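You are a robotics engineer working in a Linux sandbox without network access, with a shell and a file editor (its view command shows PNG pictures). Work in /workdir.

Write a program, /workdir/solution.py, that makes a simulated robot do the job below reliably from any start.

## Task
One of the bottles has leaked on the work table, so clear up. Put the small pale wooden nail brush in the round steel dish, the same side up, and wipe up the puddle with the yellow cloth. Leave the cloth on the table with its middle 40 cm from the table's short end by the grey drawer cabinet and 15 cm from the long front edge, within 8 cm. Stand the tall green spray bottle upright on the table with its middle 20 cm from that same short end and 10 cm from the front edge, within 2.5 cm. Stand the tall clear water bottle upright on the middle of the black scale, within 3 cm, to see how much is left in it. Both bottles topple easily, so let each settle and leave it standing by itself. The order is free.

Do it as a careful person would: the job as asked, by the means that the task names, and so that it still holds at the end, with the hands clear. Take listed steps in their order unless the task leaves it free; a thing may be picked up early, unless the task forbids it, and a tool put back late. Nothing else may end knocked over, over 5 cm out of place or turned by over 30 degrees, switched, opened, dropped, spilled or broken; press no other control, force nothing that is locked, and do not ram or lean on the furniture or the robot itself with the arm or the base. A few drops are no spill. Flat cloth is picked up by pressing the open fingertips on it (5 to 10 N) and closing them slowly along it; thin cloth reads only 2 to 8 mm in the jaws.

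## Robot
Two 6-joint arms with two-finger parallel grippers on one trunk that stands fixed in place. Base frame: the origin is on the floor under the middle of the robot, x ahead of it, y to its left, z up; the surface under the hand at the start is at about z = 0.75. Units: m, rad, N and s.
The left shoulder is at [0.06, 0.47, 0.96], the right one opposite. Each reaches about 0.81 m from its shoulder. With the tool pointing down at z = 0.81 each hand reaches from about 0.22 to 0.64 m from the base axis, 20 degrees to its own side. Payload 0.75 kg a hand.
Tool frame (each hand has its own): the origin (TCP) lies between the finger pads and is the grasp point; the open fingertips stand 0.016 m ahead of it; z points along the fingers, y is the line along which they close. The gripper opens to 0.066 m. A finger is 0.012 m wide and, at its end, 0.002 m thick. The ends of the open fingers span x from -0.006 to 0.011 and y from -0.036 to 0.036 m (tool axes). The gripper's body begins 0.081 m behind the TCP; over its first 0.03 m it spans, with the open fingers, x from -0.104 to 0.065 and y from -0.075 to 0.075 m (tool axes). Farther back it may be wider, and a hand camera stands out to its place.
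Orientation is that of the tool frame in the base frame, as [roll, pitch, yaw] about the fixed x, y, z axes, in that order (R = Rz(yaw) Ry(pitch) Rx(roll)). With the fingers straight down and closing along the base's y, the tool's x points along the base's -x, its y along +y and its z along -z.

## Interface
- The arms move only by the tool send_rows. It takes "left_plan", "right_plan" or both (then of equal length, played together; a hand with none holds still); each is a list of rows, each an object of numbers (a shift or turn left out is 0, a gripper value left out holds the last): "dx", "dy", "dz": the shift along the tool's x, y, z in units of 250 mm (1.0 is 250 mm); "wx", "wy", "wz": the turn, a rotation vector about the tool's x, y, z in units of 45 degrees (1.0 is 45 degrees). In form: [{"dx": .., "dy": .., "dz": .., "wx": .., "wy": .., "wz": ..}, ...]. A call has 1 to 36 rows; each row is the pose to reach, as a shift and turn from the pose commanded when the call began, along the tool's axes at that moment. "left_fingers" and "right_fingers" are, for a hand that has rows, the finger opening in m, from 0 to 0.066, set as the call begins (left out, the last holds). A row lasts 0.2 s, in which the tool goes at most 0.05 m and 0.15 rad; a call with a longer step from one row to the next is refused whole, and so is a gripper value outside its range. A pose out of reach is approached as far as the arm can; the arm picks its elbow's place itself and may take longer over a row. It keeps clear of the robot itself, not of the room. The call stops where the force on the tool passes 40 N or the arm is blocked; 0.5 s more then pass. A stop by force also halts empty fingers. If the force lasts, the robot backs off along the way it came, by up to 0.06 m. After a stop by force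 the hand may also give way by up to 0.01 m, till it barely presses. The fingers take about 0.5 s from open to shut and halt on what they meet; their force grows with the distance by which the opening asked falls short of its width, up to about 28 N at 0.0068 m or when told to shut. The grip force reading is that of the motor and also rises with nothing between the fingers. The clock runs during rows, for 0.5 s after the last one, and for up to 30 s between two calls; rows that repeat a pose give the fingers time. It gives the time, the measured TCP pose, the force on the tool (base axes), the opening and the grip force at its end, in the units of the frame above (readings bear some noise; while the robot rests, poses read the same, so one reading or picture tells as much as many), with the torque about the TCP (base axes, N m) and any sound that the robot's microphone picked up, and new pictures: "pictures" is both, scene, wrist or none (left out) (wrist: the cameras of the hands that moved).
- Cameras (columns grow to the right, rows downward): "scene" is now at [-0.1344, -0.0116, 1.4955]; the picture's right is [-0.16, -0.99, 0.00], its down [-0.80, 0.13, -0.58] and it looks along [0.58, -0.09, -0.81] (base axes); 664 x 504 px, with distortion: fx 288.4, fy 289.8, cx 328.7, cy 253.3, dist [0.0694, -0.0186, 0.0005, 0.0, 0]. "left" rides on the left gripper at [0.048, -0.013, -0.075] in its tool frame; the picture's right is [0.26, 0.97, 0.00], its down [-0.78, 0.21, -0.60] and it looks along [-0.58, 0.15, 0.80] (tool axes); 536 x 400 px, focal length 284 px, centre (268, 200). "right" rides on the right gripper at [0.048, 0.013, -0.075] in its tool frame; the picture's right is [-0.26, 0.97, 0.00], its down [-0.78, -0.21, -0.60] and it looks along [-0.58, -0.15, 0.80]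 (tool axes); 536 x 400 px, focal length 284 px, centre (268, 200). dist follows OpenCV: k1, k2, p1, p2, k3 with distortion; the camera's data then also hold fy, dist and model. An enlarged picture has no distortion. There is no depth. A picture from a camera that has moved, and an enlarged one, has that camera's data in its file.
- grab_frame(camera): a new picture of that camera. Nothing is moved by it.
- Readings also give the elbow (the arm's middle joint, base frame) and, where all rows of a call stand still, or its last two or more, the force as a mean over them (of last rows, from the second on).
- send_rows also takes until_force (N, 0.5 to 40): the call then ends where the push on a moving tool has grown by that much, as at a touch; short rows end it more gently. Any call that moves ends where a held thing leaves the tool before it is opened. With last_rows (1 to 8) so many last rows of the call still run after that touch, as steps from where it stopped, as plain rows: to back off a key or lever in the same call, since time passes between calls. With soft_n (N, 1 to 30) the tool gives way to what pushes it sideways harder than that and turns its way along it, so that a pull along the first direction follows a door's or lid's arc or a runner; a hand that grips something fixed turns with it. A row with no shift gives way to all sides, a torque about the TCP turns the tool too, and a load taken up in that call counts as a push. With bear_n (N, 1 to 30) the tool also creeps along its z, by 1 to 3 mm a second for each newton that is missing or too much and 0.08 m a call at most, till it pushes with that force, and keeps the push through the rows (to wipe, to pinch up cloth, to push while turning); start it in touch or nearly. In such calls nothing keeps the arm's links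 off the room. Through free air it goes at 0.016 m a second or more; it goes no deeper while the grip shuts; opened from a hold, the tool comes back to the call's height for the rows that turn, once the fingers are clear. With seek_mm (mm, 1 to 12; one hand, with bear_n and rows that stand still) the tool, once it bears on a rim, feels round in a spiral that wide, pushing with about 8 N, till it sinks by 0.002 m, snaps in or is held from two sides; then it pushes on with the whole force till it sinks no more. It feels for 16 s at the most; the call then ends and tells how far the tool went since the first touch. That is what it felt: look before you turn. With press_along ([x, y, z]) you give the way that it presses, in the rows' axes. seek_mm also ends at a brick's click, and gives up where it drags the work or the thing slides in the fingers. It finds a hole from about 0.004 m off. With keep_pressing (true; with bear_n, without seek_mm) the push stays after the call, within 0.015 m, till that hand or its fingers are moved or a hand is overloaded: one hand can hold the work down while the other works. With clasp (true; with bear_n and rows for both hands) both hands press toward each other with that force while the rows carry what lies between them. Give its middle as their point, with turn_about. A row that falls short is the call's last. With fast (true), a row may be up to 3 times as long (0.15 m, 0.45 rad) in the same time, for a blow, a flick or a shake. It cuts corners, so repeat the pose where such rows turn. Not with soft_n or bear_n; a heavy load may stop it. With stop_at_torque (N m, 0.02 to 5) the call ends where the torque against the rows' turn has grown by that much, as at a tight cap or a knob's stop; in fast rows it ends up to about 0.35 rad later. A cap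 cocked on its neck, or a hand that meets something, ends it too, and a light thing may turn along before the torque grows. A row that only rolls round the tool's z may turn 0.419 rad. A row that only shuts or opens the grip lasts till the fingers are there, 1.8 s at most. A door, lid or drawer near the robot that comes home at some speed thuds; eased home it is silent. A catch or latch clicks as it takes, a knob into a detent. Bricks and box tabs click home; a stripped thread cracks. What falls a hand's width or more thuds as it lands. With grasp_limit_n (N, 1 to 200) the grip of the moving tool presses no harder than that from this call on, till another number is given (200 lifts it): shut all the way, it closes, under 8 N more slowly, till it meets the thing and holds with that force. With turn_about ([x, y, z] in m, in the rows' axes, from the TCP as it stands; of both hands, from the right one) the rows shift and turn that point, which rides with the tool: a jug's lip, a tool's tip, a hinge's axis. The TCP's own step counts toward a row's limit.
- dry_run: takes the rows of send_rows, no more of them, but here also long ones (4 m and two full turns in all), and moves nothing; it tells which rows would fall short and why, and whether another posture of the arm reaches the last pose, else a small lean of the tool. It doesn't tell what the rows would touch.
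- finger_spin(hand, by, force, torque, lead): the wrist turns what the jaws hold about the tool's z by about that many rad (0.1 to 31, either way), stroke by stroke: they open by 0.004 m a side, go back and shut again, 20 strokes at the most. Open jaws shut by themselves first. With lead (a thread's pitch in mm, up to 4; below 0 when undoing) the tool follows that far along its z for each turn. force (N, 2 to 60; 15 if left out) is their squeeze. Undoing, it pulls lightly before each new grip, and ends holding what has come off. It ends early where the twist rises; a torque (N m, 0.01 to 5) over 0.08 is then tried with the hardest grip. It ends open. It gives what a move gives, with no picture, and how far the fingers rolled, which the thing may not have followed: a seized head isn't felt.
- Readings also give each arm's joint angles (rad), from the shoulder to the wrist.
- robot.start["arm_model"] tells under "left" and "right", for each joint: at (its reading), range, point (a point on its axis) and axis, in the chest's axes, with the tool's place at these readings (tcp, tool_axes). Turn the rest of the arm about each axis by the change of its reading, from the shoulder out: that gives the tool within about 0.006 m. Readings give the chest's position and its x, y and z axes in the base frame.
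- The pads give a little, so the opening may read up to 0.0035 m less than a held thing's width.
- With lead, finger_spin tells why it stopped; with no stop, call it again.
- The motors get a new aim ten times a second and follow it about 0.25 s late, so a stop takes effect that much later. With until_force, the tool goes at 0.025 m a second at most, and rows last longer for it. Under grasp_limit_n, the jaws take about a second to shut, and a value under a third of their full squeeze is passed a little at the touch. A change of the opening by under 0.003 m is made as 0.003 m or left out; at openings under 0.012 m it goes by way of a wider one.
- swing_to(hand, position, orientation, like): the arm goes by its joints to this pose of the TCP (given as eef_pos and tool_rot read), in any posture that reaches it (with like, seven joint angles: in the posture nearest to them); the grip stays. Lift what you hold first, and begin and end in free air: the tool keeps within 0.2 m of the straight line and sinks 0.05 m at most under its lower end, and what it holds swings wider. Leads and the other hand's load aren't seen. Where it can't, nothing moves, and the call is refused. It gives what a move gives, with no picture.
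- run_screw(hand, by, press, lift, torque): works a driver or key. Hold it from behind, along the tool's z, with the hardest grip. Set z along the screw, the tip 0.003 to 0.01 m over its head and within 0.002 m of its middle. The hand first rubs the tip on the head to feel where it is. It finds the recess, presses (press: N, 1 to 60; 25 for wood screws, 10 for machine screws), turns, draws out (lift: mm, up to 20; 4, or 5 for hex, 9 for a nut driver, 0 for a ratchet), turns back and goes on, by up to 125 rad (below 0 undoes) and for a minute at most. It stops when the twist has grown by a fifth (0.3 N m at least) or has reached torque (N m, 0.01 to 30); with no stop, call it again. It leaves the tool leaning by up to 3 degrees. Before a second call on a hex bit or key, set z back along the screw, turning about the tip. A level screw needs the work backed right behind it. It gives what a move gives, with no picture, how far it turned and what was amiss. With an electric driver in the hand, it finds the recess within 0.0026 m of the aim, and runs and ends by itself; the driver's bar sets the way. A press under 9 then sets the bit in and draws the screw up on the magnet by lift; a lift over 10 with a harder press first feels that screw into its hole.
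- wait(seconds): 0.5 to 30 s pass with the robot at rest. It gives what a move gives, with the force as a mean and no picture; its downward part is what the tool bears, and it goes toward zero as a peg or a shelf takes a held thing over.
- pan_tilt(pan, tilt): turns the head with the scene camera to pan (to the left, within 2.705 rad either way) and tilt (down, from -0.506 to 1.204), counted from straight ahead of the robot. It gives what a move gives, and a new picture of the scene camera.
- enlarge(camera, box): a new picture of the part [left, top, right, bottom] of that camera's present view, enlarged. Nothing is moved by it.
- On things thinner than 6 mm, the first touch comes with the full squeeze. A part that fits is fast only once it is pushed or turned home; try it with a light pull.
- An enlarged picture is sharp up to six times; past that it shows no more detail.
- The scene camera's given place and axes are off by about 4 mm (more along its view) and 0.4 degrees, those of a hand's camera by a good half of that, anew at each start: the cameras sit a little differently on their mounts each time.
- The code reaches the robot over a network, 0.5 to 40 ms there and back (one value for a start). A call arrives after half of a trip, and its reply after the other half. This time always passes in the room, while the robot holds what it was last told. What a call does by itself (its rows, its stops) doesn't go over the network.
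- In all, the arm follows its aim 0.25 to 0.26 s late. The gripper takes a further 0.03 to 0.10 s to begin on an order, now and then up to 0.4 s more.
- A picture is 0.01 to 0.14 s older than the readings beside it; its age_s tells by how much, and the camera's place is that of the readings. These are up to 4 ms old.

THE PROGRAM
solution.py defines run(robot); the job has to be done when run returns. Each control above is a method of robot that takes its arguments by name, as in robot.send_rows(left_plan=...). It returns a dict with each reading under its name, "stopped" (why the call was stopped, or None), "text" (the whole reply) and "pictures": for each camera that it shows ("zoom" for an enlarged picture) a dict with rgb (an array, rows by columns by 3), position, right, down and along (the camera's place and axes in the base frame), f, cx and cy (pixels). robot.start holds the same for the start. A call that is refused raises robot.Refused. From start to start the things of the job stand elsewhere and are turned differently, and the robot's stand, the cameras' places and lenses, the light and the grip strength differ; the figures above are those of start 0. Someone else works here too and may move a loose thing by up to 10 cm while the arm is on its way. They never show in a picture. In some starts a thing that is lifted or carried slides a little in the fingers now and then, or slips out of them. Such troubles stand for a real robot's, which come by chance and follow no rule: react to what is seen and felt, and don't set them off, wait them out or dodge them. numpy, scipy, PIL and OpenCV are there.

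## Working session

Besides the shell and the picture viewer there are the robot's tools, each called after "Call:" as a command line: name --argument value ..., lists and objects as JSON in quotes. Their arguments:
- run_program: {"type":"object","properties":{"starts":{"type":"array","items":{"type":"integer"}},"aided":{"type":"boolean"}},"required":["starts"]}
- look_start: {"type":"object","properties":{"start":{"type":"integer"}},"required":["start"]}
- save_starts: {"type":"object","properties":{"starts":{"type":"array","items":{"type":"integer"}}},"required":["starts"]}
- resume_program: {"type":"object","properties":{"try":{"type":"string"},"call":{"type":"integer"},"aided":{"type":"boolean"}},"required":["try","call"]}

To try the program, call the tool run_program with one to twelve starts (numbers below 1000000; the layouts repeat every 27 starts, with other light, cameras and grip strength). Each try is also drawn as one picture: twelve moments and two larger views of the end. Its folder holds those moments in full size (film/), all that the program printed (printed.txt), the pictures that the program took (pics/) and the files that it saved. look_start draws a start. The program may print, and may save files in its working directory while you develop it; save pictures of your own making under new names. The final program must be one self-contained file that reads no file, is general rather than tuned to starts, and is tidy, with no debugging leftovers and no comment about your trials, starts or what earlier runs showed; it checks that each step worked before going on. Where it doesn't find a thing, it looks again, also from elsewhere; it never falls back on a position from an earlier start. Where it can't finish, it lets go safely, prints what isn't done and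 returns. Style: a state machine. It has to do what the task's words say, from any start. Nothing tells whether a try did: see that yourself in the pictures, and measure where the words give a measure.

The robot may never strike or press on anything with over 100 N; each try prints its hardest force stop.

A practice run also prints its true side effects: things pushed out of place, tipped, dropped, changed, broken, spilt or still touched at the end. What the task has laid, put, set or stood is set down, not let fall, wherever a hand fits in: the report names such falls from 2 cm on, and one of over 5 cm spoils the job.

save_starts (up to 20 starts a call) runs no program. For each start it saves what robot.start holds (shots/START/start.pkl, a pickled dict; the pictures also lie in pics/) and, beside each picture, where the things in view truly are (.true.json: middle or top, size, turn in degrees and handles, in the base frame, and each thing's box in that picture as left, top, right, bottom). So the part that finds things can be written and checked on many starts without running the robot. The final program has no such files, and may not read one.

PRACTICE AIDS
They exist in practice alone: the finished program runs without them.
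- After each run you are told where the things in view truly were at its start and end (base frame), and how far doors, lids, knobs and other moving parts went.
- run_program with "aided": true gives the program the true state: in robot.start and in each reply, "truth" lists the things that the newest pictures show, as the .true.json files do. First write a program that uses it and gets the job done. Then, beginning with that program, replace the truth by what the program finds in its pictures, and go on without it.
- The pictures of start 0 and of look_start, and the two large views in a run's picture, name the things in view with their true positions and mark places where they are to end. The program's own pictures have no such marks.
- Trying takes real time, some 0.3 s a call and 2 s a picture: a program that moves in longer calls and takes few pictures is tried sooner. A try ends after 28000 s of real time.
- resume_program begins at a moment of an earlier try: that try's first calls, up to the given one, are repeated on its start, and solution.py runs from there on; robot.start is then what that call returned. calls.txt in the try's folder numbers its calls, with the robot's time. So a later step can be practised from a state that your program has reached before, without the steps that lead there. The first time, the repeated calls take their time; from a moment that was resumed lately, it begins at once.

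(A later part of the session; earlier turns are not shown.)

Call:
run_program --starts '[552,555,556,557,558,559,560,561]' --aided true

```text
start 552: the program ran to its end; ended at 340 s after 337 calls; force stops 0; side effects: none; picture: runs/023_start552/film.png
truly, at the start (base frame, m): soot brush middle [0.445, 0.26, 0.767], turned 169.0 degrees; dish top [0.422, 0.407, 0.764], turned -179.0 degrees; yellow wiping cloth middle [0.598, 0.178, 0.751], its own corners [[0.509, 0.271, 0.751], [0.504, 0.094, 0.752], [0.681, 0.087, 0.751], [0.687, 0.264, 0.751]], 100% lying open; work table front strip top [0.35, -0.09, 0.75], turned -90.0 degrees; surface cleaner middle [0.414, -0.045, 0.862], turned 0.0 degrees; water bottle middle [0.39, -0.13, 0.856], turned -90.0 degrees; kitchen scale pan top [0.378, -0.29, 0.768], turned -90.0 degrees; surface cleaner trigger middle [0.384, -0.045, 0.93], turned to -0.0 degrees (shut 0.0, open 20.0); lid middle [0.39, -0.13, 0.96], turned -90.0 degrees; aluminium block middle [0.522, -0.025, 0.76], turned -101.0 degrees; aluminium block middle [0.534, 0.043, 0.76], turned -63.0 degrees; steel tag middle [0.527, -0.117, 0.755], turned -99.0 degrees; steel tag middle [0.527, -0.183, 0.755], turned -84.0 degrees; kitchen scale middle [0.36, -0.29, 0.759], turned -90.0 degrees; tray of blanks middle [0.575, -0.185, 0.757], turned -90.0 degrees; steel tag middle [0.527, -0.249, 0.755], turned -73.0 degrees
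truly, at the end (base frame, m): soot brush middle [0.419, 0.411, 0.781], turned 167.0 degrees; dish top [0.422, 0.407, 0.764], turned -179.0 degrees; yellow wiping cloth middle [0.362, 0.076, 0.762], its own corners [[0.318, 0.119, 0.754], [0.337, 0.043, 0.751], [0.435, 0.045, 0.755], [0.349, 0.063, 0.751]], 33% lying open; work table front strip top [0.35, -0.09, 0.75], turned -90.0 degrees; surface cleaner middle [0.324, 0.273, 0.862], turned 107.0 degrees; water bottle middle [0.377, -0.292, 0.874], turned -109.0 degrees; kitchen scale pan top [0.378, -0.29, 0.768], turned -90.0 degrees; lid middle [0.377, -0.292, 0.978], turned -109.0 degrees; surface cleaner trigger middle [0.333, 0.244, 0.93], turned to -0.0 degrees (shut 0.0, open 20.0); tray side clamp middle [0.39, -0.685, 0.976], slid to 0.0 (shut 0.0, open 0.064); kitchen scale tare button middle [0.274, -0.345, 0.769], slid to -0.0 (shut 0.0, open 0.002); steel parts dish middle [0.422, 0.407, 0.771], turned -179.0 degrees; kitchen scale middle [0.36, -0.29, 0.759], turned -90.0 degrees
truly, parts that move: surface cleaner trigger turns from 0 (shut) to 20 (open) degrees: -0 at the start, -0 to -0 on the way, -0 at the end; tray side clamp slides from 0 (shut) to 64 (open) mm: 0 at the start, 0 to 0 on the way, 0 at the end; kitchen scale tare button slides from 0 (shut) to 2 (open) mm: -0 at the start, -0 to -0 on the way, -0 at the end; bath start button slides from 0 (shut) to 2 (open) mm: -0 at the start, -0 to -0 on the way, -0 at the end; bath lid turns from 0 (shut) to 100 (open) degrees: -0 at the start, -0 to -0 on the way, -0 at the end
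31 carry: the water bottle has slid in the fingers
337 The job is done.

start 555: the program ran to its end; ended at 550 s after 540 calls; force stops 2, the hardest at 40 N; side effects: none; picture: runs/023_start555/film.png
truly, at the start (base frame, m): soot brush middle [0.414, 0.188, 0.767], turned 39.0 degrees; dish top [0.625, 0.382, 0.764], turned -121.0 degrees; yellow wiping cloth middle [0.648, 0.178, 0.751], its own corners [[0.559, 0.271, 0.751], [0.554, 0.094, 0.752], [0.731, 0.087, 0.751], [0.737, 0.264, 0.751]], 100% lying open; work table front strip top [0.4, -0.09, 0.75], turned -90.0 degrees; surface cleaner middle [0.435, -0.046, 0.862], turned 0.0 degrees; water bottle middle [0.44, -0.13, 0.856], turned -90.0 degrees; kitchen scale pan top [0.428, -0.29, 0.768], turned -90.0 degrees; lid middle [0.44, -0.13, 0.96], turned -90.0 degrees; surface cleaner trigger middle [0.405, -0.046, 0.93], turned to -0.0 degrees (shut 0.0, open 20.0); kitchen scale middle [0.41, -0.29, 0.759], turned -90.0 degrees; kitchen scale tare button middle [0.324, -0.345, 0.769], slid to -0.0 (shut 0.0, open 0.002); steel tag middle [0.577, -0.117, 0.755], turned -99.0 degrees; aluminium block middle [0.572, -0.025, 0.76], turned -101.0 degrees; steel tag middle [0.577, -0.183, 0.755], turned -84.0 degrees; steel tag middle [0.577, -0.249, 0.755], turned -73.0 degrees; aluminium block middle [0.584, 0.043, 0.76], turned -63.0 degrees
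truly, at the end (base frame, m): soot brush middle [0.634, 0.389, 0.781], turned 3.0 degrees; dish top [0.625, 0.382, 0.764], turned -121.0 degrees; yellow wiping cloth middle [0.414, 0.066, 0.759], its own corners [[0.366, 0.086, 0.753], [0.408, -0.014, 0.753], [0.486, 0.073, 0.751], [0.416, 0.096, 0.751]], 33% lying open; work table front strip top [0.4, -0.09, 0.75], turned -90.0 degrees; surface cleaner middle [0.373, 0.275, 0.862], turned 106.0 degrees; water bottle middle [0.426, -0.296, 0.874], turned -102.0 degrees; kitchen scale pan top [0.428, -0.29, 0.768], turned -90.0 degrees; lid middle [0.426, -0.296, 0.978], turned -102.0 degrees; surface cleaner trigger middle [0.382, 0.246, 0.93], turned to -0.0 degrees (shut 0.0, open 20.0); tray side clamp middle [0.44, -0.685, 0.976], slid to 0.0 (shut 0.0, open 0.064); kitchen scale tare button middle [0.324, -0.345, 0.769], slid to -0.0 (shut 0.0, open 0.002); kitchen scale middle [0.41, -0.29, 0.759], turned -90.0 degrees
truly, parts that move: surface cleaner trigger turns from 0 (shut) to 20 (open) degrees: -0 at the start, -0 to -0 on the way, -0 at the end; kitchen scale tare button slides from 0 (shut) to 2 (open) mm: -0 at the start, -0 to -0 on the way, -0 at the end; tray side clamp slides from 0 (shut) to 64 (open) mm: 0 at the start, 0 to 0 on the way, 0 at the end; bath start button slides from 0 (shut) to 2 (open) mm: -0 at the start, -0 to -0 on the way, -0 at the end; bath lid turns from 0 (shut) to 100 (open) degrees: -0 at the start, -0 to -0 on the way, -0 at the end
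239 carry: the spray bottle has slid in the fingers
271 carry: the spray bottle has slid in the fingers
304 carry: the right arm was stopped: stopped in row 4 (right hand): the force on the tool passed its limit at 40 N (the readings are from after the stop); the commanded pose is now the measured one
331 carry: the right arm was stopped: stopped in row 3 (right hand): the force on the tool passed its limit at 40 N (the readings are from after the stop); the commanded pose is now the measured one
540 The job is done.

start 556: the program ran to its end; ended at 340 s after 330 calls; force stops 0; side effects: none; picture: runs/023_start556/film.png
truly, at the start (base frame, m): soot brush middle [0.445, 0.137, 0.767], turned 104.0 degrees; dish top [0.48, 0.31, 0.764], turned -100.0 degrees; yellow wiping cloth middle [0.598, 0.128, 0.751], its own corners [[0.509, 0.221, 0.751], [0.504, 0.044, 0.752], [0.681, 0.037, 0.751], [0.687, 0.214, 0.751]], 100% lying open; surface cleaner middle [0.286, -0.139, 0.862], turned 0.0 degrees; water bottle middle [0.39, -0.18, 0.856], turned -90.0 degrees; kitchen scale pan top [0.378, -0.34, 0.768], turned -90.0 degrees; lid middle [0.39, -0.18, 0.96], turned -90.0 degrees; surface cleaner trigger middle [0.255, -0.139, 0.93], turned to -0.0 degrees (shut 0.0, open 20.0); kitchen scale middle [0.36, -0.34, 0.759], turned -90.0 degrees; aluminium block middle [0.522, -0.075, 0.76], turned -101.0 degrees; steel tag middle [0.527, -0.167, 0.755], turned -99.0 degrees; steel parts dish middle [0.48, 0.31, 0.771], turned -100.0 degrees; steel tag middle [0.527, -0.233, 0.755], turned -84.0 degrees; aluminium block middle [0.534, -0.007, 0.76], turned -63.0 degrees; kitchen scale tare button middle [0.274, -0.395, 0.769],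 slid to -0.0 (shut 0.0, open 0.002); brass disc middle [0.577, -0.157, 0.755], turned -90.0 degrees
truly, at the end (base frame, m): soot brush middle [0.486, 0.309, 0.781], turned 173.0 degrees; dish top [0.48, 0.31, 0.764], turned -100.0 degrees; yellow wiping cloth middle [0.375, 0.033, 0.761], its own corners [[0.417, 0.087, 0.751], [0.3, 0.066, 0.751], [0.343, -0.043, 0.751], [0.404, 0.065, 0.757]], 33% lying open; work table front strip top [0.35, -0.14, 0.75], turned -90.0 degrees; surface cleaner middle [0.327, 0.221, 0.862], turned 100.0 degrees; water bottle middle [0.372, -0.343, 0.874], turned -90.0 degrees; kitchen scale pan top [0.378, -0.34, 0.768], turned -90.0 degrees; lid middle [0.372, -0.343, 0.978], turned -90.0 degrees; surface cleaner trigger middle [0.332, 0.191, 0.93], turned to -0.0 degrees (shut 0.0, open 20.0); tray side clamp middle [0.391, -0.735, 0.976], slid to 0.0 (shut 0.0, open 0.064); kitchen scale tare button middle [0.274, -0.395, 0.769], slid to -0.0 (shut 0.0, open 0.002); kitchen scale middle [0.36, -0.34, 0.759], turned -90.0 degrees; steel parts dish middle [0.48, 0.31, 0.771], turned -100.0 degrees
truly, parts that move: surface cleaner trigger turns from 0 (shut) to 20 (open) degrees: -0 at the start, -0 to -0 on the way, -0 at the end; kitchen scale tare button slides from 0 (shut) to 2 (open) mm: -0 at the start, -0 to -0 on the way, -0 at the end; tray side clamp slides from 0 (shut) to 64 (open) mm: 0 at the start, 0 to 0 on the way, 0 at the end; bath start button slides from 0 (shut) to 2 (open) mm: -0 at the start, -0 to -0 on the way, -0 at the end; bath lid turns from 0 (shut) to 100 (open) degrees: -0 at the start, -0 to -0 on the way, -0 at the end
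330 The job is done.

start 557: the program ran to its end; ended at 258 s after 277 calls; force stops 0; side effects: none; picture: runs/023_start557/film.png
truly, at the start (base frame, m): soot brush middle [0.289, 0.212, 0.767], turned 165.0 degrees; dish top [0.508, 0.397, 0.764], turned -150.0 degrees; yellow wiping cloth middle [0.548, 0.178, 0.751], its own corners [[0.459, 0.271, 0.751], [0.454, 0.094, 0.752], [0.631, 0.087, 0.751], [0.637, 0.264, 0.751]], 100% lying open; work table front strip top [0.3, -0.09, 0.75], turned -90.0 degrees; surface cleaner middle [0.369, 0.018, 0.862], turned 0.0 degrees; water bottle middle [0.34, -0.13, 0.856], turned -90.0 degrees; kitchen scale pan top [0.328, -0.29, 0.768], turned -90.0 degrees; lid middle [0.34, -0.13, 0.96], turned -90.0 degrees; surface cleaner trigger middle [0.338, 0.018, 0.93], turned to -0.0 degrees (shut 0.0, open 20.0); aluminium block middle [0.472, -0.025, 0.76], turned -101.0 degrees; steel tag middle [0.477, -0.117, 0.755], turned -99.0 degrees; aluminium block middle [0.484, 0.043, 0.76], turned -63.0 degrees; steel tag middle [0.477, -0.183, 0.755], turned -84.0 degrees; brass disc middle [0.527, -0.107, 0.755], turned -90.0 degrees; steel parts dish middle [0.508, 0.397, 0.771], turned -150.0 degrees; brass disc middle [0.553, -0.137, 0.755], turned -90.0 degrees
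truly, at the end (base frame, m): soot brush middle [0.505, 0.399, 0.781], turned 131.0 degrees; dish top [0.508, 0.397, 0.764], turned -150.0 degrees; yellow wiping cloth middle [0.306, 0.068, 0.762], its own corners [[0.241, 0.097, 0.754], [0.265, -0.002, 0.751], [0.38, 0.057, 0.751], [0.282, 0.107, 0.752]], 44% lying open; work table front strip top [0.3, -0.09, 0.75], turned -90.0 degrees; surface cleaner middle [0.276, 0.265, 0.862], turned -1.0 degrees; water bottle middle [0.324, -0.293, 0.874], turned -93.0 degrees; lid middle [0.324, -0.293, 0.978], turned -93.0 degrees; surface cleaner trigger middle [0.245, 0.266, 0.93], turned to -0.0 degrees (shut 0.0, open 20.0); tray side clamp middle [0.341, -0.685, 0.976], slid to 0.0 (shut 0.0, open 0.064); kitchen scale tare button middle [0.224, -0.345, 0.769], slid to -0.0 (shut 0.0, open 0.002); kitchen scale middle [0.31, -0.29, 0.759], turned -90.0 degrees; steel parts dish middle [0.508, 0.397, 0.771], turned -150.0 degrees; laptop middle [0.57, -0.475, 0.759], turned -90.0 degrees; steel tag middle [0.477, -0.249, 0.755], turned -73.0 degrees; laptop lid middle [0.707, -0.475, 0.874], turned to 106.0 degrees (shut 0.0, open 120.0)
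truly, parts that move: surface cleaner trigger turns from 0 (shut) to 20 (open) degrees: -0 at the start, -0 to -0 on the way, -0 at the end; tray side clamp slides from 0 (shut) to 64 (open) mm: 0 at the start, 0 to 0 on the way, 0 at the end; kitchen scale tare button slides from 0 (shut) to 2 (open) mm: -0 at the start, -0 to -0 on the way, -0 at the end; bath start button slides from 0 (shut) to 2 (open) mm: -0 at the start, -0 to -0 on the way, -0 at the end; bath lid turns from 0 (shut) to 100 (open) degrees: -0 at the start, -0 to -0 on the way, -0 at the end; laptop lid turns from 0 (shut) to 120 (open) degrees: 106 at the start, 106 to 106 on the way, 106 at the end
277 The job is done.

start 558: the program ran to its end; ended at 423 s after 298 calls; force stops 0; side effects: none; picture: runs/023_start558/film.png
truly, at the start (base frame, m): soot brush middle [0.396, 0.21, 0.767], turned -160.0 degrees; dish top [0.5, 0.388, 0.764], turned -46.0 degrees; yellow wiping cloth middle [0.598, 0.178, 0.751], its own corners [[0.509, 0.271, 0.751], [0.504, 0.094, 0.752], [0.681, 0.087, 0.751], [0.687, 0.264, 0.751]], 100% lying open; work table front strip top [0.35, -0.09, 0.75], turned -90.0 degrees; surface cleaner middle [0.406, 0.113, 0.862], turned 0.0 degrees; water bottle middle [0.39, -0.13, 0.856], turned -90.0 degrees; kitchen scale pan top [0.378, -0.29, 0.768], turned -90.0 degrees; surface cleaner trigger middle [0.375, 0.113, 0.93], turned to -0.0 degrees (shut 0.0, open 20.0); lid middle [0.39, -0.13, 0.96], turned -90.0 degrees; steel parts dish middle [0.5, 0.388, 0.771], turned -46.0 degrees; aluminium block middle [0.534, 0.043, 0.76], turned -63.0 degrees; aluminium block middle [0.522, -0.025, 0.76], turned -101.0 degrees;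 steel tag middle [0.527, -0.117, 0.755], turned -99.0 degrees; kitchen scale middle [0.36, -0.29, 0.759], turned -90.0 degrees; steel tag middle [0.527, -0.183, 0.755], turned -84.0 degrees; brass disc middle [0.577, -0.107, 0.755], turned -90.0 degrees
truly, at the end (base frame, m): soot brush middle [0.456, 0.278, 0.767], turned 162.0 degrees; yellow wiping cloth middle [0.361, 0.063, 0.758], its own corners [[0.372, 0.039, 0.751], [0.341, 0.059, 0.755], [0.398, 0.06, 0.752], [0.308, 0.057, 0.751]], 34% lying open; work table front strip top [0.35, -0.09, 0.75], turned -90.0 degrees; surface cleaner middle [0.323, 0.271, 0.862], turned -30.0 degrees; water bottle middle [0.374, -0.291, 0.874], turned -90.0 degrees; lid middle [0.374, -0.291, 0.978], turned -90.0 degrees; surface cleaner trigger middle [0.297, 0.286, 0.93], turned to -0.0 degrees (shut 0.0, open 20.0); tray side clamp middle [0.39, -0.685, 0.976], slid to 0.0 (shut 0.0, open 0.064); kitchen scale tare button middle [0.274, -0.345, 0.769], slid to -0.0 (shut 0.0, open 0.002); kitchen scale middle [0.36, -0.29, 0.759], turned -90.0 degrees; steel parts dish middle [0.5, 0.388, 0.771], turned -46.0 degrees
truly, parts that move: surface cleaner trigger turns from 0 (shut) to 20 (open) degrees: -0 at the start, -0 to -0 on the way, -0 at the end; tray side clamp slides from 0 (shut) to 64 (open) mm: 0 at the start, 0 to 0 on the way, 0 at the end; kitchen scale tare button slides from 0 (shut) to 2 (open) mm: -0 at the start, -0 to -0 on the way, -0 at the end; bath start button slides from 0 (shut) to 2 (open) mm: -0 at the start, -0 to -0 on the way, -0 at the end; bath lid turns from 0 (shut) to 100 (open) degrees: -0 at the start, -0 to -0 on the way, -0 at the end
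160 carry: the brush has slid in the fingers
298 Not done: the brush is not in its place.

start 559: the program ran to its end; ended at 276 s after 284 calls; force stops 0; side effects: none; picture: runs/023_start559/film.png
truly, at the start (base frame, m): soot brush middle [0.29, 0.292, 0.767], turned -74.0 degrees; dish top [0.444, 0.451, 0.764], turned 163.0 degrees; yellow wiping cloth middle [0.548, 0.228, 0.751], its own corners [[0.459, 0.321, 0.751], [0.454, 0.144, 0.752], [0.631, 0.137, 0.751], [0.637, 0.314, 0.751]], 100% lying open; work table front strip top [0.3, -0.04, 0.75], turned -90.0 degrees; surface cleaner middle [0.322, 0.012, 0.862], turned 0.0 degrees; water bottle middle [0.34, -0.08, 0.856], turned -90.0 degrees; kitchen scale pan top [0.328, -0.24, 0.768], turned -90.0 degrees; lid middle [0.34, -0.08, 0.96], turned -90.0 degrees; surface cleaner trigger middle [0.291, 0.012, 0.93], turned to -0.0 degrees (shut 0.0, open 20.0); steel parts dish middle [0.444, 0.451, 0.771], turned 163.0 degrees; steel tag middle [0.477, -0.067, 0.755], turned -99.0 degrees; aluminium block middle [0.472, 0.025, 0.76], turned -101.0 degrees; steel tag middle [0.477, -0.133, 0.755], turned -84.0 degrees; brass disc middle [0.527, -0.057, 0.755], turned -90.0 degrees; kitchen scale middle [0.31, -0.24, 0.759], turned -90.0 degrees; aluminium block middle [0.484, 0.093, 0.76], turned -63.0 degrees
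truly, at the end (base frame, m): soot brush middle [0.442, 0.446, 0.781], turned -38.0 degrees; dish top [0.444, 0.451, 0.764], turned 163.0 degrees; yellow wiping cloth middle [0.308, 0.143, 0.763], its own corners [[0.256, 0.144, 0.754], [0.315, 0.131, 0.753], [0.363, 0.109, 0.751], [0.281, 0.162, 0.751]], 30% lying open; work table front strip top [0.3, -0.04, 0.75], turned -90.0 degrees; surface cleaner middle [0.275, 0.319, 0.862], turned 1.0 degrees; water bottle middle [0.329, -0.244, 0.874], turned -92.0 degrees; kitchen scale pan top [0.328, -0.24, 0.768], turned -90.0 degrees; surface cleaner trigger middle [0.245, 0.319, 0.93], turned to -0.0 degrees (shut 0.0, open 20.0); tray side clamp middle [0.34, -0.635, 0.976], slid to 0.0 (shut 0.0, open 0.064); lid middle [0.329, -0.244, 0.978], turned -92.0 degrees; steel parts dish middle [0.444, 0.451, 0.771], turned 163.0 degrees; kitchen scale tare button middle [0.224, -0.295, 0.769], slid to -0.0 (shut 0.0, open 0.002); kitchen scale middle [0.31, -0.24, 0.759], turned -90.0 degrees; laptop tray middle [0.382, -0.838, 0.985], turned to -0.0 degrees (shut 0.0, open 40.0); laptop middle [0.57, -0.425, 0.759], turned -90.0 degrees
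truly, parts that move: surface cleaner trigger turns from 0 (shut) to 20 (open) degrees: -0 at the start, -0 to -0 on the way, -0 at the end; tray side clamp slides from 0 (shut) to 64 (open) mm: 0 at the start, 0 to 0 on the way, 0 at the end; kitchen scale tare button slides from 0 (shut) to 2 (open) mm: -0 at the start, -0 to -0 on the way, -0 at the end; laptop tray turns from 0 (shut) to 40 (open) degrees: -0 at the start, -0 to -0 on the way, -0 at the end; bath start button slides from 0 (shut) to 2 (open) mm: -0 at the start, -0 to -0 on the way, -0 at the end; bath lid turns from 0 (shut) to 100 (open) degrees: -0 at the start, -0 to -0 on the way, -0 at the end
284 The job is done.

start 560: the program ran to its end; ended at 265 s after 298 calls; force stops 0; side effects: none; picture: runs/023_start560/film.png
truly, at the start (base frame, m): soot brush middle [0.292, 0.228, 0.767], turned 172.0 degrees; dish top [0.59, 0.443, 0.764], turned -44.0 degrees; yellow wiping cloth middle [0.598, 0.228, 0.751], its own corners [[0.509, 0.321, 0.751], [0.504, 0.144, 0.752], [0.681, 0.137, 0.751], [0.687, 0.314, 0.751]], 100% lying open; work table front strip top [0.35, -0.04, 0.75], turned -90.0 degrees; surface cleaner middle [0.414, 0.057, 0.862], turned 0.0 degrees; water bottle middle [0.39, -0.08, 0.856], turned -90.0 degrees; kitchen scale pan top [0.378, -0.24, 0.768], turned -90.0 degrees; lid middle [0.39, -0.08, 0.96], turned -90.0 degrees; surface cleaner trigger middle [0.383, 0.057, 0.93], turned to -0.0 degrees (shut 0.0, open 20.0); aluminium block middle [0.522, 0.025, 0.76], turned -101.0 degrees; steel tag middle [0.527, -0.067, 0.755], turned -99.0 degrees; kitchen scale middle [0.36, -0.24, 0.759], turned -90.0 degrees; steel tag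 middle [0.527, -0.133, 0.755], turned -84.0 degrees; aluminium block middle [0.534, 0.093, 0.76], turned -63.0 degrees; brass disc middle [0.577, -0.057, 0.755], turned -90.0 degrees; steel tag middle [0.527, -0.199, 0.755], turned -73.0 degrees
truly, at the end (base frame, m): soot brush middle [0.594, 0.445, 0.781], turned 172.0 degrees; dish top [0.59, 0.443, 0.764], turned -44.0 degrees; yellow wiping cloth middle [0.363, 0.147, 0.761], its own corners [[0.332, 0.195, 0.752], [0.352, 0.115, 0.751], [0.358, 0.094, 0.751], [0.375, 0.161, 0.751]], 31% lying open; work table front strip top [0.35, -0.04, 0.75], turned -90.0 degrees; surface cleaner middle [0.324, 0.321, 0.862], turned 0.0 degrees; water bottle middle [0.369, -0.244, 0.874], turned -95.0 degrees; surface cleaner trigger middle [0.294, 0.321, 0.93], turned to -0.0 degrees (shut 0.0, open 20.0); lid middle [0.369, -0.244, 0.978], turned -95.0 degrees; tray side clamp middle [0.391, -0.635, 0.976], slid to 0.0 (shut 0.0, open 0.064); kitchen scale tare button middle [0.274, -0.295, 0.769], slid to -0.0 (shut 0.0, open 0.002); kitchen scale middle [0.36, -0.24, 0.759], turned -90.0 degrees; laptop tray middle [0.432, -0.838, 0.985], turned to -0.0 degrees (shut 0.0, open 40.0)
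truly, parts that move: surface cleaner trigger turns from 0 (shut) to 20 (open) degrees: -0 at the start, -0 to -0 on the way, -0 at the end; kitchen scale tare button slides from 0 (shut) to 2 (open) mm: -0 at the start, -0 to -0 on the way, -0 at the end; tray side clamp slides from 0 (shut) to 64 (open) mm: 0 at the start, 0 to 0 on the way, 0 at the end; laptop tray turns from 0 (shut) to 40 (open) degrees: -0 at the start, -0 to -0 on the way, -0 at the end; bath start button slides from 0 (shut) to 2 (open) mm: -0 at the start, -0 to -0 on the way, -0 at the end; bath lid turns from 0 (shut) to 100 (open) degrees: -0 at the start, -0 to -0 on the way, -0 at the end; top drawer slides from 0 (shut) to 315 (open) mm: 0 at the start, 0 to 0 on the way, 0 at the end
298 The job is done.

start 561: the program ran to its end; ended at 363 s after 367 calls; force stops 0; side effects: none; picture: runs/023_start561/film.png
truly, at the start (base frame, m): soot brush middle [0.385, 0.022, 0.767], turned -87.0 degrees; dish top [0.56, 0.33, 0.764], turned -6.0 degrees; yellow wiping cloth middle [0.598, 0.128, 0.751], its own corners [[0.509, 0.221, 0.751], [0.504, 0.044, 0.752], [0.681, 0.037, 0.751], [0.687, 0.214, 0.751]], 100% lying open; work table front strip top [0.35, -0.14, 0.75], turned -90.0 degrees; surface cleaner middle [0.428, -0.101, 0.862], turned 0.0 degrees; water bottle middle [0.39, -0.18, 0.856], turned -90.0 degrees; kitchen scale pan top [0.378, -0.34, 0.768], turned -90.0 degrees; lid middle [0.39, -0.18, 0.96], turned -90.0 degrees; surface cleaner trigger middle [0.398, -0.101, 0.93], turned to -0.0 degrees (shut 0.0, open 20.0); aluminium block middle [0.534, -0.007, 0.76], turned -63.0 degrees; aluminium block middle [0.522, -0.075,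 0.76], turned -101.0 degrees; kitchen scale middle [0.36, -0.34, 0.759], turned -90.0 degrees; steel tag middle [0.527, -0.167, 0.755], turned -99.0 degrees; steel parts dish middle [0.56, 0.33, 0.771], turned -6.0 degrees; kitchen scale tare button middle [0.274, -0.395, 0.769], slid to -0.0 (shut 0.0, open 0.002); steel tag middle [0.527, -0.233, 0.755], turned -84.0 degrees
truly, at the end (base frame, m): soot brush middle [0.563, 0.334, 0.781], turned -155.0 degrees; dish top [0.56, 0.33, 0.764], turned -6.0 degrees; yellow wiping cloth middle [0.339, 0.021, 0.761], its own corners [[0.279, 0.056, 0.751], [0.324, 0.04, 0.751], [0.327, -0.063, 0.751], [0.378, 0.062, 0.751]], 29% lying open; work table front strip top [0.35, -0.14, 0.75], turned -90.0 degrees; surface cleaner middle [0.324, 0.223, 0.862], turned 103.0 degrees; water bottle middle [0.371, -0.346, 0.874], turned -90.0 degrees; kitchen scale pan top [0.378, -0.34, 0.768], turned -90.0 degrees; lid middle [0.371, -0.346, 0.978], turned -90.0 degrees; surface cleaner trigger middle [0.331, 0.193, 0.93], turned to -0.0 degrees (shut 0.0, open 20.0); tray side clamp middle [0.39, -0.735, 0.976], slid to 0.0 (shut 0.0, open 0.064); kitchen scale tare button middle [0.274, -0.395, 0.769], slid to -0.0 (shut 0.0, open 0.002); kitchen scale middle [0.36, -0.34, 0.759], turned -90.0 degrees; steel parts dish middle [0.56, 0.33, 0.771], turned -6.0 degrees; steel tag middle [0.527, -0.299, 0.755], turned -73.0 degrees
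truly, parts that move: surface cleaner trigger turns from 0 (shut) to 20 (open) degrees: -0 at the start, -0 to -0 on the way, -0 at the end; kitchen scale tare button slides from 0 (shut) to 2 (open) mm: -0 at the start, -0 to -0 on the way, -0 at the end; tray side clamp slides from 0 (shut) to 64 (open) mm: 0 at the start, 0 to 0 on the way, 0 at the end; bath start button slides from 0 (shut) to 2 (open) mm: -0 at the start, -0 to -0 on the way, -0 at the end; bath lid turns from 0 (shut) to 100 (open) degrees: -0 at the start, -0 to -0 on the way, -0 at the end
367 The job is done.
```

```bash
cd /workdir && wc -l src/*.py solution.py && ls runs | tail -12 && cat src/5_job.py
```

```text
   211 src/1_geometry.py
   419 src/2_vision.py
   256 src/3_arm.py
   153 src/4_plan.py
   424 src/5_job.py
  1503 solution.py
  2966 total
022_start552
022_start553
022_start554
022_start555
023_start552
023_start555
023_start556
023_start557
023_start558
023_start559
023_start560
023_start561
# ----------------------------------------------------------------------------------------- job

SPRAY_PLACE, CLOTH_PLACE = (0.20, 0.10), (0.40, 0.15)       # from the short end, from the front edge
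# where the hands look from for what the head does not see: side, x, y, heading, lean
LOOKOUTS = (('left', 0.42, 0.14, 1.57, 0.0), ('left', 0.36, 0.26, -3.0, 0.35),
            ('left', 0.42, 0.36, -0.2, 0.0), ('left', 0.30, 0.12, -0.3, 0.0),
            ('right', 0.30, -0.22, 0.3, 0.0), ('left', 0.25, 0.40, -1.2, 0.0))
MOST_TRIES = 7                  # for each thing
MOST_WIPES = 6


class Job:
    """The state machine. Each state is a method that returns the next state."""

    def __init__(self, robot):
        self.link = Link(robot)
        self.arms = {side: Arm(self.link, side) for side in ('left', 'right')}
        self.head = None
        self.chart = None           # the head camera's view at the last survey
        self.table = None
        self.things = {}            # by kind, as last seen
        self.cloth = None           # the points of the table under the cloth
        self.puddle = None          # the points of the puddle as first seen
        self.wet = None             # the points that are still to be wiped
        self.move = None            # the move under way
        self.holding = False
        self.grip_view = None       # the hand's view just after the fingers closed
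        self.way_back = []          # the poses that lead a held thing back to where it can stand
        self.let_slip = set()       # the kinds that were not set down at the end of their last move
        self.tries = Counter()

    def run(self):
        state = self.survey
        while state:
            trace('state', state.__name__)
            try:
                state = state()
            except Trouble as trouble:
                print(f'{state.__name__}: {trouble}')
                self.tries['trouble'] += 1
                state = self.recover if self.tries['trouble'] < 25 else self.finish()

    # what is known

    def others(self, kind):
        return [thing for thing in self.things.values() if thing.kind is not kind]

    def goal_of(self, kind):
        """Where the foot of a thing belongs, or None if that place has not been seen."""
        if kind is WATER and SCALE in self.things:
            scale = self.things[SCALE]
            away = direction(scale.yaw) * np.sign(np.cos(scale.yaw))
            return scale.foot + PAN_OFFSET * away + SCALE.seat * UP
        if kind is BRUSH and DISH in self.things:
            return self.things[DISH].foot + DISH.seat * UP
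        if kind in (SPRAY, CLOTH) and self.table:
            return self.table.spot(*(SPRAY_PLACE if kind is SPRAY else CLOTH_PLACE))
        return None

    def is_in_place(self, kind):
        goal = self.goal_of(kind)
        if kind is CLOTH:
            return goal is not None and self.cloth is not None and apart(self.cloth.mean(axis=0), goal) < 0.05
        tolerance = {WATER: 0.015, SPRAY: 0.015, BRUSH: 0.03}[kind]
        return goal is not None and kind in self.things and apart(self.things[kind].foot, goal) < tolerance

    def is_dry(self):
        return self.wet is not None and not len(self.wet)

    def undone(self):
        misplaced = [f'the {kind.name} is not in its place' for kind in (BRUSH, SPRAY, WATER, CLOTH)
                     if not self.is_in_place(kind)]
        return misplaced + ([] if self.is_dry() else ['the puddle is not wiped up'])

    def views(self):
        """The head camera's view, then for as long as more are asked for, the hands' views."""
        yield self.chart
        lookouts = [(self.arms[side], Pose.of_tool([x, y, TRAVEL_Z], heading, lean))
                    for side, x, y, heading, lean in LOOKOUTS]
        if self.move and self.table:
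            lookouts.insert(0, (self.move.arm, way_down(self.move.arm, self.move.release)[0]))
        for arm, pose in lookouts:
            self.make_room_for(arm)
            arm.travel(pose)
            view, located = arm.look(self.chart)
            if located:
                yield view

    def make_room_for(self, arm):
        for other in self.arms.values():
            if other is not arm:
                other.park()

    def find_things(self, view):
        """Adds what a view shows of the things that are still missing."""
        def find(kind, finder):
            thing = self.things.get(kind) or finder()
            if thing:
                self.things[kind] = thing

        chart = self.chart
        find(SCALE, lambda: find_thing(view.without([find_thing(view, chart, WATER)]), chart, SCALE))
        find(WATER, lambda: find_thing(view, chart, WATER, self.things.get(SCALE)))
        find(SPRAY, lambda: find_thing(view, chart, SPRAY))
        rest = view.without([self.things.get(WATER), self.things.get(SPRAY)])
        find(DISH, lambda: find_dish(rest, chart, 0.42 if view is chart else 0.55))
        find(BRUSH, lambda: find_thing(rest, chart, BRUSH, self.things.get(DISH)))
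        if self.cloth is None:
            self.cloth = find_cloth(rest)
        if self.puddle is None:
            spots = find_liquid(view.without(self.things.values()))
            if spots and len(spots[0]) * FINE.cell ** 2 > 0.0015:
                self.puddle = self.wet = spots[0]

    def find_table(self, view):
        """The short end from the head camera's view; the front edge, which the deck can hide from
        the head, from a hand's."""
        end = find_edge(self.chart, np.array([0.42, 0.22, TABLE_Z]), np.pi / 2, 0.36)
        if end is None or view is self.chart:
            return
        inward = end[1] - np.pi / 2
        front = find_edge(view, at_height([0.42, view.position[1] + 0.05 * np.sign(view.axes[2, 1])], TABLE_Z),
                          inward + np.pi, 0.16)
        if front:
            self.table = Table(end[0] + ((front[0] - end[0]) @ direction(inward)) * direction(inward), inward)
            trace('table', self.table)

    def check_unmoved(self, held=None):
        """Looks with the head and the hand, and returns the hand's view.

        The dish mirrors what passes over it, so it is judged by its rim alone."""
        (near, located), now, dish = self.move.arm.look(self.chart), self.head.look(), self.things.get(DISH)
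        rims = [find_dish(view, self.chart, 0.5) for view in ([now, near] if located else [now]) if dish]
        if (uncovered(self.chart.without([held, dish]), now)
                or any(0.015 < apart(rim.foot, dish.foot) < 0.13 for rim in rims if rim)):
            raise Trouble('something on the table has been moved')
        return near

    # states: looking and deciding

    def survey(self):
        for arm in self.arms.values():
            arm.rise()
        for arm in self.arms.values():
            arm.park()
        self.head = self.head or Head(self.link)
        self.chart = self.head.look()
        remembered, self.things, self.cloth = self.things, {}, None
        for view in self.views():
            self.find_things(view)
            if not self.table:
                self.find_table(view)
            if len(self.things) == 5 and self.table and self.cloth is not None and self.puddle is not None:
                break
        self.things = remembered | self.things
        trace('things', {t.kind.name: (t.foot, np.degrees(t.yaw)) for t in self.things.values()})
        return self.choose

    def choose(self):
        waiting = [kind for kind in (WATER, BRUSH, SPRAY)
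                   if kind in self.things and self.goal_of(kind) is not None and self.tries[kind] < MOST_TRIES
                   and (kind in self.let_slip or not self.is_in_place(kind))]
        for kind in waiting:
            self.move = self.plan_direct(kind) or self.plan_detour(kind)
            if self.move:
                self.tries[self.move.thing.kind] += 1
                return self.approach
        cloth_left = not self.is_in_place(CLOTH) or (not self.is_dry() and self.tries['wipe'] < MOST_WIPES)
        if cloth_left and self.cloth is not None and self.table and self.tries[CLOTH] < MOST_TRIES:
            goal = self.goal_of(CLOTH)
            strokes = self.strokes(self.puddle) if self.puddle is not None else [goal]
            self.move = plan_wipe(self.arms.values(), self.cloth, strokes[::4], goal, self.others(CLOTH))
            if self.move:
                self.tries[CLOTH] += 1
                return self.pinch
        self.tries['last look'] += 1
        return self.survey if self.undone() and self.tries['last look'] < 3 else self.finish

    def plan_direct(self, kind):
        return next(plan_moves(self.arms.values(), self.things[kind], self.goal_of(kind), self.others(kind)), None)

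    def plan_detour(self, kind):
        """A move after which a thing can be taken to its goal: of another thing to its own goal, or
        else of the thing itself or one in its way to a free spot."""
        if not self.table or self.is_in_place(kind):
            return None
        goal = self.goal_of(kind)
        movers = [mover for mover in dict.fromkeys((kind, SPRAY, BRUSH, WATER))
                  if mover in self.things and self.tries[mover] < MOST_TRIES]

        def pairs(mover, spots):
            for spot, cost in spots:
                firsts = plan_moves(self.arms.values(), self.things[mover], spot, self.others(mover))
                for first in islice(firsts, 7 if mover is kind and kind.symmetry else 1):
                    then = self.things | {mover: first.goal}
                    second = next(plan_moves(self.arms.values(), then.pop(kind), goal, then.values()), None)
                    if second:
                        yield cost + first.cost + second.cost, first

        def best_of(mover, spots):
            return min(islice(pairs(mover, spots), 30), key=lambda pair: pair[0], default=(0.0, None))[1]

        def near_spots(mover):
            foot = self.things[mover].foot
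            spots = [(spot, cost + 2 * apart(spot, foot) + apart(spot, goal if mover is kind else foot))
                     for spot, cost in free_spots(self.chart, self.table, self.wet) if 0.04 < apart(spot, foot) < 0.3]
            return sorted(spots, key=lambda entry: entry[1])

        choices = [(mover, [(self.goal_of(mover), 0.0)]) for mover in movers
                   if mover is not kind and self.goal_of(mover) is not None and not self.is_in_place(mover)]
        choices += [(mover, near_spots(mover)) for mover in movers]
        return next(filter(None, (best_of(*choice) for choice in choices)), None)

    # states: moving a bottle or the brush

    def arrive(self):
        """Brings the hand down to where it looks at the thing, unless something has been moved."""
        arm = self.move.arm
        trace('move', self.move.thing.kind.name, arm.side, self.move.grasp.p, self.move.grasp.heading,
              np.arccos(-self.move.grasp.R[2, 2]), self.move.release.p, self.move.release.heading, len(self.move.route), self.move.cost)
        self.make_room_for(arm)
        high, looking, _, _ = way_down(arm, self.move.grasp)
        arm.travel(high, fingers=self.move.thing.kind.opening)
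        self.check_unmoved()
        arm.tried.append(self.move.grasp)
        arm.move(looking)

    def sight(self, least, farthest):
        """The thing as the hand sees it. Each time that the head has sent the hand to the same
        place, that place is trusted more."""
        arm, known = self.move.arm, self.move.thing
        visits = sum(apart(grasp.p, arm.tried[-1].p) < 0.008 for grasp in arm.tried)
        score, thing = fitted(arm.look(self.chart)[0], known, visits)
        trace('refit' if least > 0.3 else 'last', score, (thing.foot - known.foot) * 1e3, np.degrees(thing.yaw - known.yaw), visits)
        if score < max(least / visits, 0.2) or apart(thing.foot, known.foot) > farthest or abs(thing.yaw - known.yaw) > 0.35:
            raise Trouble(f'the {thing.kind.name} is no longer where it was')
        return thing

    def refit(self):
        """Shifts the grasp to where the hand sees the thing; returns by how much."""
        move, thing = self.move, self.sight(0.4, 0.015)
        grasp = Pose(thing.placed(thing.kind.grip), about_z(thing.yaw - move.thing.yaw) @ move.grasp.R)
        self.move = replace(move, thing=thing, grasp=grasp)
        return apart(thing.foot, move.thing.foot)

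    def approach(self):
        """Closes in on the thing till two looks in a row agree, and puts the fingers round it."""
        arm, kind = self.move.arm, self.move.thing.kind
        self.arrive()
        self.refit()
        for _ in range(5):
            arm.settle_at(way_down(arm, self.move.grasp)[2], 0.004)
            if self.refit() < 0.003:
                arm.settle_at(self.move.grasp)
                return self.grasp
        raise Trouble(f'the {kind.name} does not stand still')

    def grasp(self):
        arm, thing = self.move.arm, self.move.thing
        self.sight(0.25, 0.025)
        del self.things[thing.kind]
        arm.grip(0.0, 1.6, min(thing.kind.squeeze, 15.0))
        arm.grip(0.0, 0.4, thing.kind.squeeze)
        self.check_grip()
        self.holding, self.way_back = True, []
        self.grip_view = arm.look(self.chart)[0]
        self.let_slip.add(thing.kind)
        return self.carry

    def has_grip(self):
        arm, kind = self.move.arm, self.move.thing.kind
        return arm.gap > 0.0008 if kind is CLOTH else abs(arm.gap - kind.grip_width) < 0.006

    def check_grip(self):
        if not self.has_grip():
            raise Trouble(f'the {self.move.thing.kind.name} is not in the fingers')

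    def carry(self):
        """Takes the thing along just over the table, in short stretches with a look after each."""
        arm, move, slid = self.move.arm, self.move, 0.0
        clutter = find_clutter(self.chart.without([move.thing, *self.things.values()]))
        stops = stretches(move, clutter, self.things.values())
        for pose, over_bare_table in stops:
            for _ in range(1 if pose is stops[-1][0] else 4):
                arm.glide(pose.raised(slid))
                self.check_grip()
                if arm.pose.p[2] > pose.p[2] + slid - 0.004:
                    break
            if apart(arm.pose.p, pose.p) > 0.02:
                raise Trouble(f'the {arm.side} hand does not get along its way')
            self.way_back.insert(0, pose.raised(slid))
            slid = slide(self.grip_view, self.check_unmoved(move.thing), move.thing)
            if slid > 0.006 and over_bare_table:
                self.way_back = []
                raise Trouble(f'the {move.thing.kind.name} has slid in the fingers')
        self.move = replace(move, release=move.release.raised(slid))
        return self.set_down

    def set_down(self):
        arm, release = self.move.arm, self.move.release
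        arm.glide(release.raised(0.008))
        self.check_grip()
        self.touch_down()
        trace('down', (arm.pose.p - release.p) * 1e3)
        if arm.pose.p[2] > release.p[2] + 0.018:
            raise Trouble(f'something is in the way under the {self.move.thing.kind.name}')
        self.let_go()
        return self.survey

    def touch_down(self):
        self.move.arm.touch_down(3, self.move.thing.kind)
        self.check_grip()
        self.let_slip.discard(self.move.thing.kind)

    def let_go(self):
        """Loosens the fingers, lets the thing settle between them, and withdraws along them."""
        arm, kind = self.move.arm, self.move.thing.kind
        self.holding = False
        arm.grip(min(max(kind.grip_width + 0.01, arm.gap), kind.opening), 1.2)
        arm.grip(kind.opening, 1.0)
        high, looking, short, _ = way_down(arm, arm.pose)
        arm.move(short, pace=SLOW)
        arm.move(looking, high)

    # states: the cloth

    def strokes(self, wet):
        """A spiral out from the middle of the wet points, kept off the deck and the table's edge."""
        middle = wet.mean(axis=0)
        size = np.clip(np.percentile(apart(wet, middle), 95), 0.02, 0.05)
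        angles = np.arange(0.0, 5 * np.pi, 0.25)
        spiral = middle + np.array([min(angle / (3 * np.pi), 1.0) * size * direction(angle) for angle in angles])
        spiral += np.maximum(0.035 - self.table.from_front(spiral), 0.0)[:, None] * direction(self.table.inward)
        spiral[:, 0] = np.maximum(spiral[:, 0], DECK_FRONT + 0.03)
        return spiral

    def pinch(self):
        arm, grasp = self.move.arm, self.move.grasp
        self.arrive()
        arm.settle_at(grasp.raised(0.012), 0.004)
        view = arm.look(self.chart)[0]
        bare = view.sample(view.mask('reddish'), at_height(grasp.p, TABLE_Z) + rings((0.0, 0.012, 0.012))[None])
        trace('under', bare.mean())
        if bare.mean() > 0.3:
            raise Trouble('the cloth is no longer where it was')
        arm.touch_down(6, CLOTH)
        arm.press([arm.pose] * 10, 6, fingers=0.0, grasp_limit_n=20)
        arm.grip(0.0, 0.4)
        self.check_grip()
        self.holding, self.way_back = True, []
        arm.move(arm.pose.raised(0.05), self.move.route[0], pace=SLOW)
        self.check_grip()
        arm.move(*self.move.route[1:], pace=SLOW)
        return self.lay_down if self.wet is None or self.is_dry() else self.wipe

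    def lower_cloth(self, point):
        arm, axes = self.move.arm, self.move.release.R
        arm.move(Pose(at_height(point, self.move.route[-1].p[2]), axes), pace=SLOW)
        self.check_grip()
        arm.look(self.chart)
        arm.settle_at(Pose(at_height(point, PINCH_Z + 0.015), axes), 0.006)

    def wipe(self):
        """Lays the cloth on the liquid to soak, then rubs it round."""
        arm, strokes = self.move.arm, self.strokes(self.wet)
        self.tries['wipe'] += 1
        self.lower_cloth(strokes[0])
        arm.touch_down(5, CLOTH)
        for part in np.array_split(strokes, 3):
            pose = arm.pose
            path = [Pose(at_height(point, pose.p[2]), self.move.release.R) for point in part]
            arm.press(in_steps([pose, *path], 0.014, 0.1), 5)
            self.check_grip()
        return self.inspect

    def inspect(self):
        """Holds the cloth aside and looks for what is left of the puddle."""
        arm, middle = self.move.arm, self.puddle.mean(axis=0)
        lifted = Pose(at_height(arm.pose.p, self.move.route[-1].p[2]), self.move.release.R)
        aside = Pose(at_height(middle + 0.16 * direction(self.table.inward), lifted.p[2]), lifted.R)
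        arm.move(lifted, arm.drawn_in(aside), pace=SLOW)
        self.check_grip()
        spots = [spot for spot in find_liquid(self.head.look().without(self.things.values()))
                 if apart(spot.mean(axis=0), middle) < 0.11]
        self.wet = np.vstack([np.zeros((0, 3))] + spots)
        trace('wet', [(len(s), s.mean(axis=0)) for s in spots])
        return self.wipe if spots and self.tries['wipe'] < MOST_WIPES else self.lay_down

    def lay_down(self):
        arm = self.move.arm
        self.lower_cloth(self.move.goal.foot)
        arm.touch_down(3, CLOTH)
        self.let_go()
        return self.survey

    # states: after trouble, and the end

    def recover(self):
        """Sets down what is still held, frees the fingers and leaves the things at rest."""
        if not self.move:
            return self.survey
        arm = self.move.arm
        if self.holding and self.has_grip():
            while self.way_back:
                arm.glide(self.way_back.pop(0))
                self.check_grip()
            self.touch_down()
        if self.holding or arm.pose.p[2] < TRAVEL_Z - 0.02:
            self.let_go()
        return self.survey

    def finish(self):
        if self.holding:
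            with suppress(Trouble):
                self.recover()
        for arm in self.arms.values():
            with suppress(Trouble):
                arm.park()
        undone = self.undone()
        print('Not done: ' + '; '.join(undone) + '.' if undone else 'The job is done.')


def run(robot):
    Job(robot).run()
```

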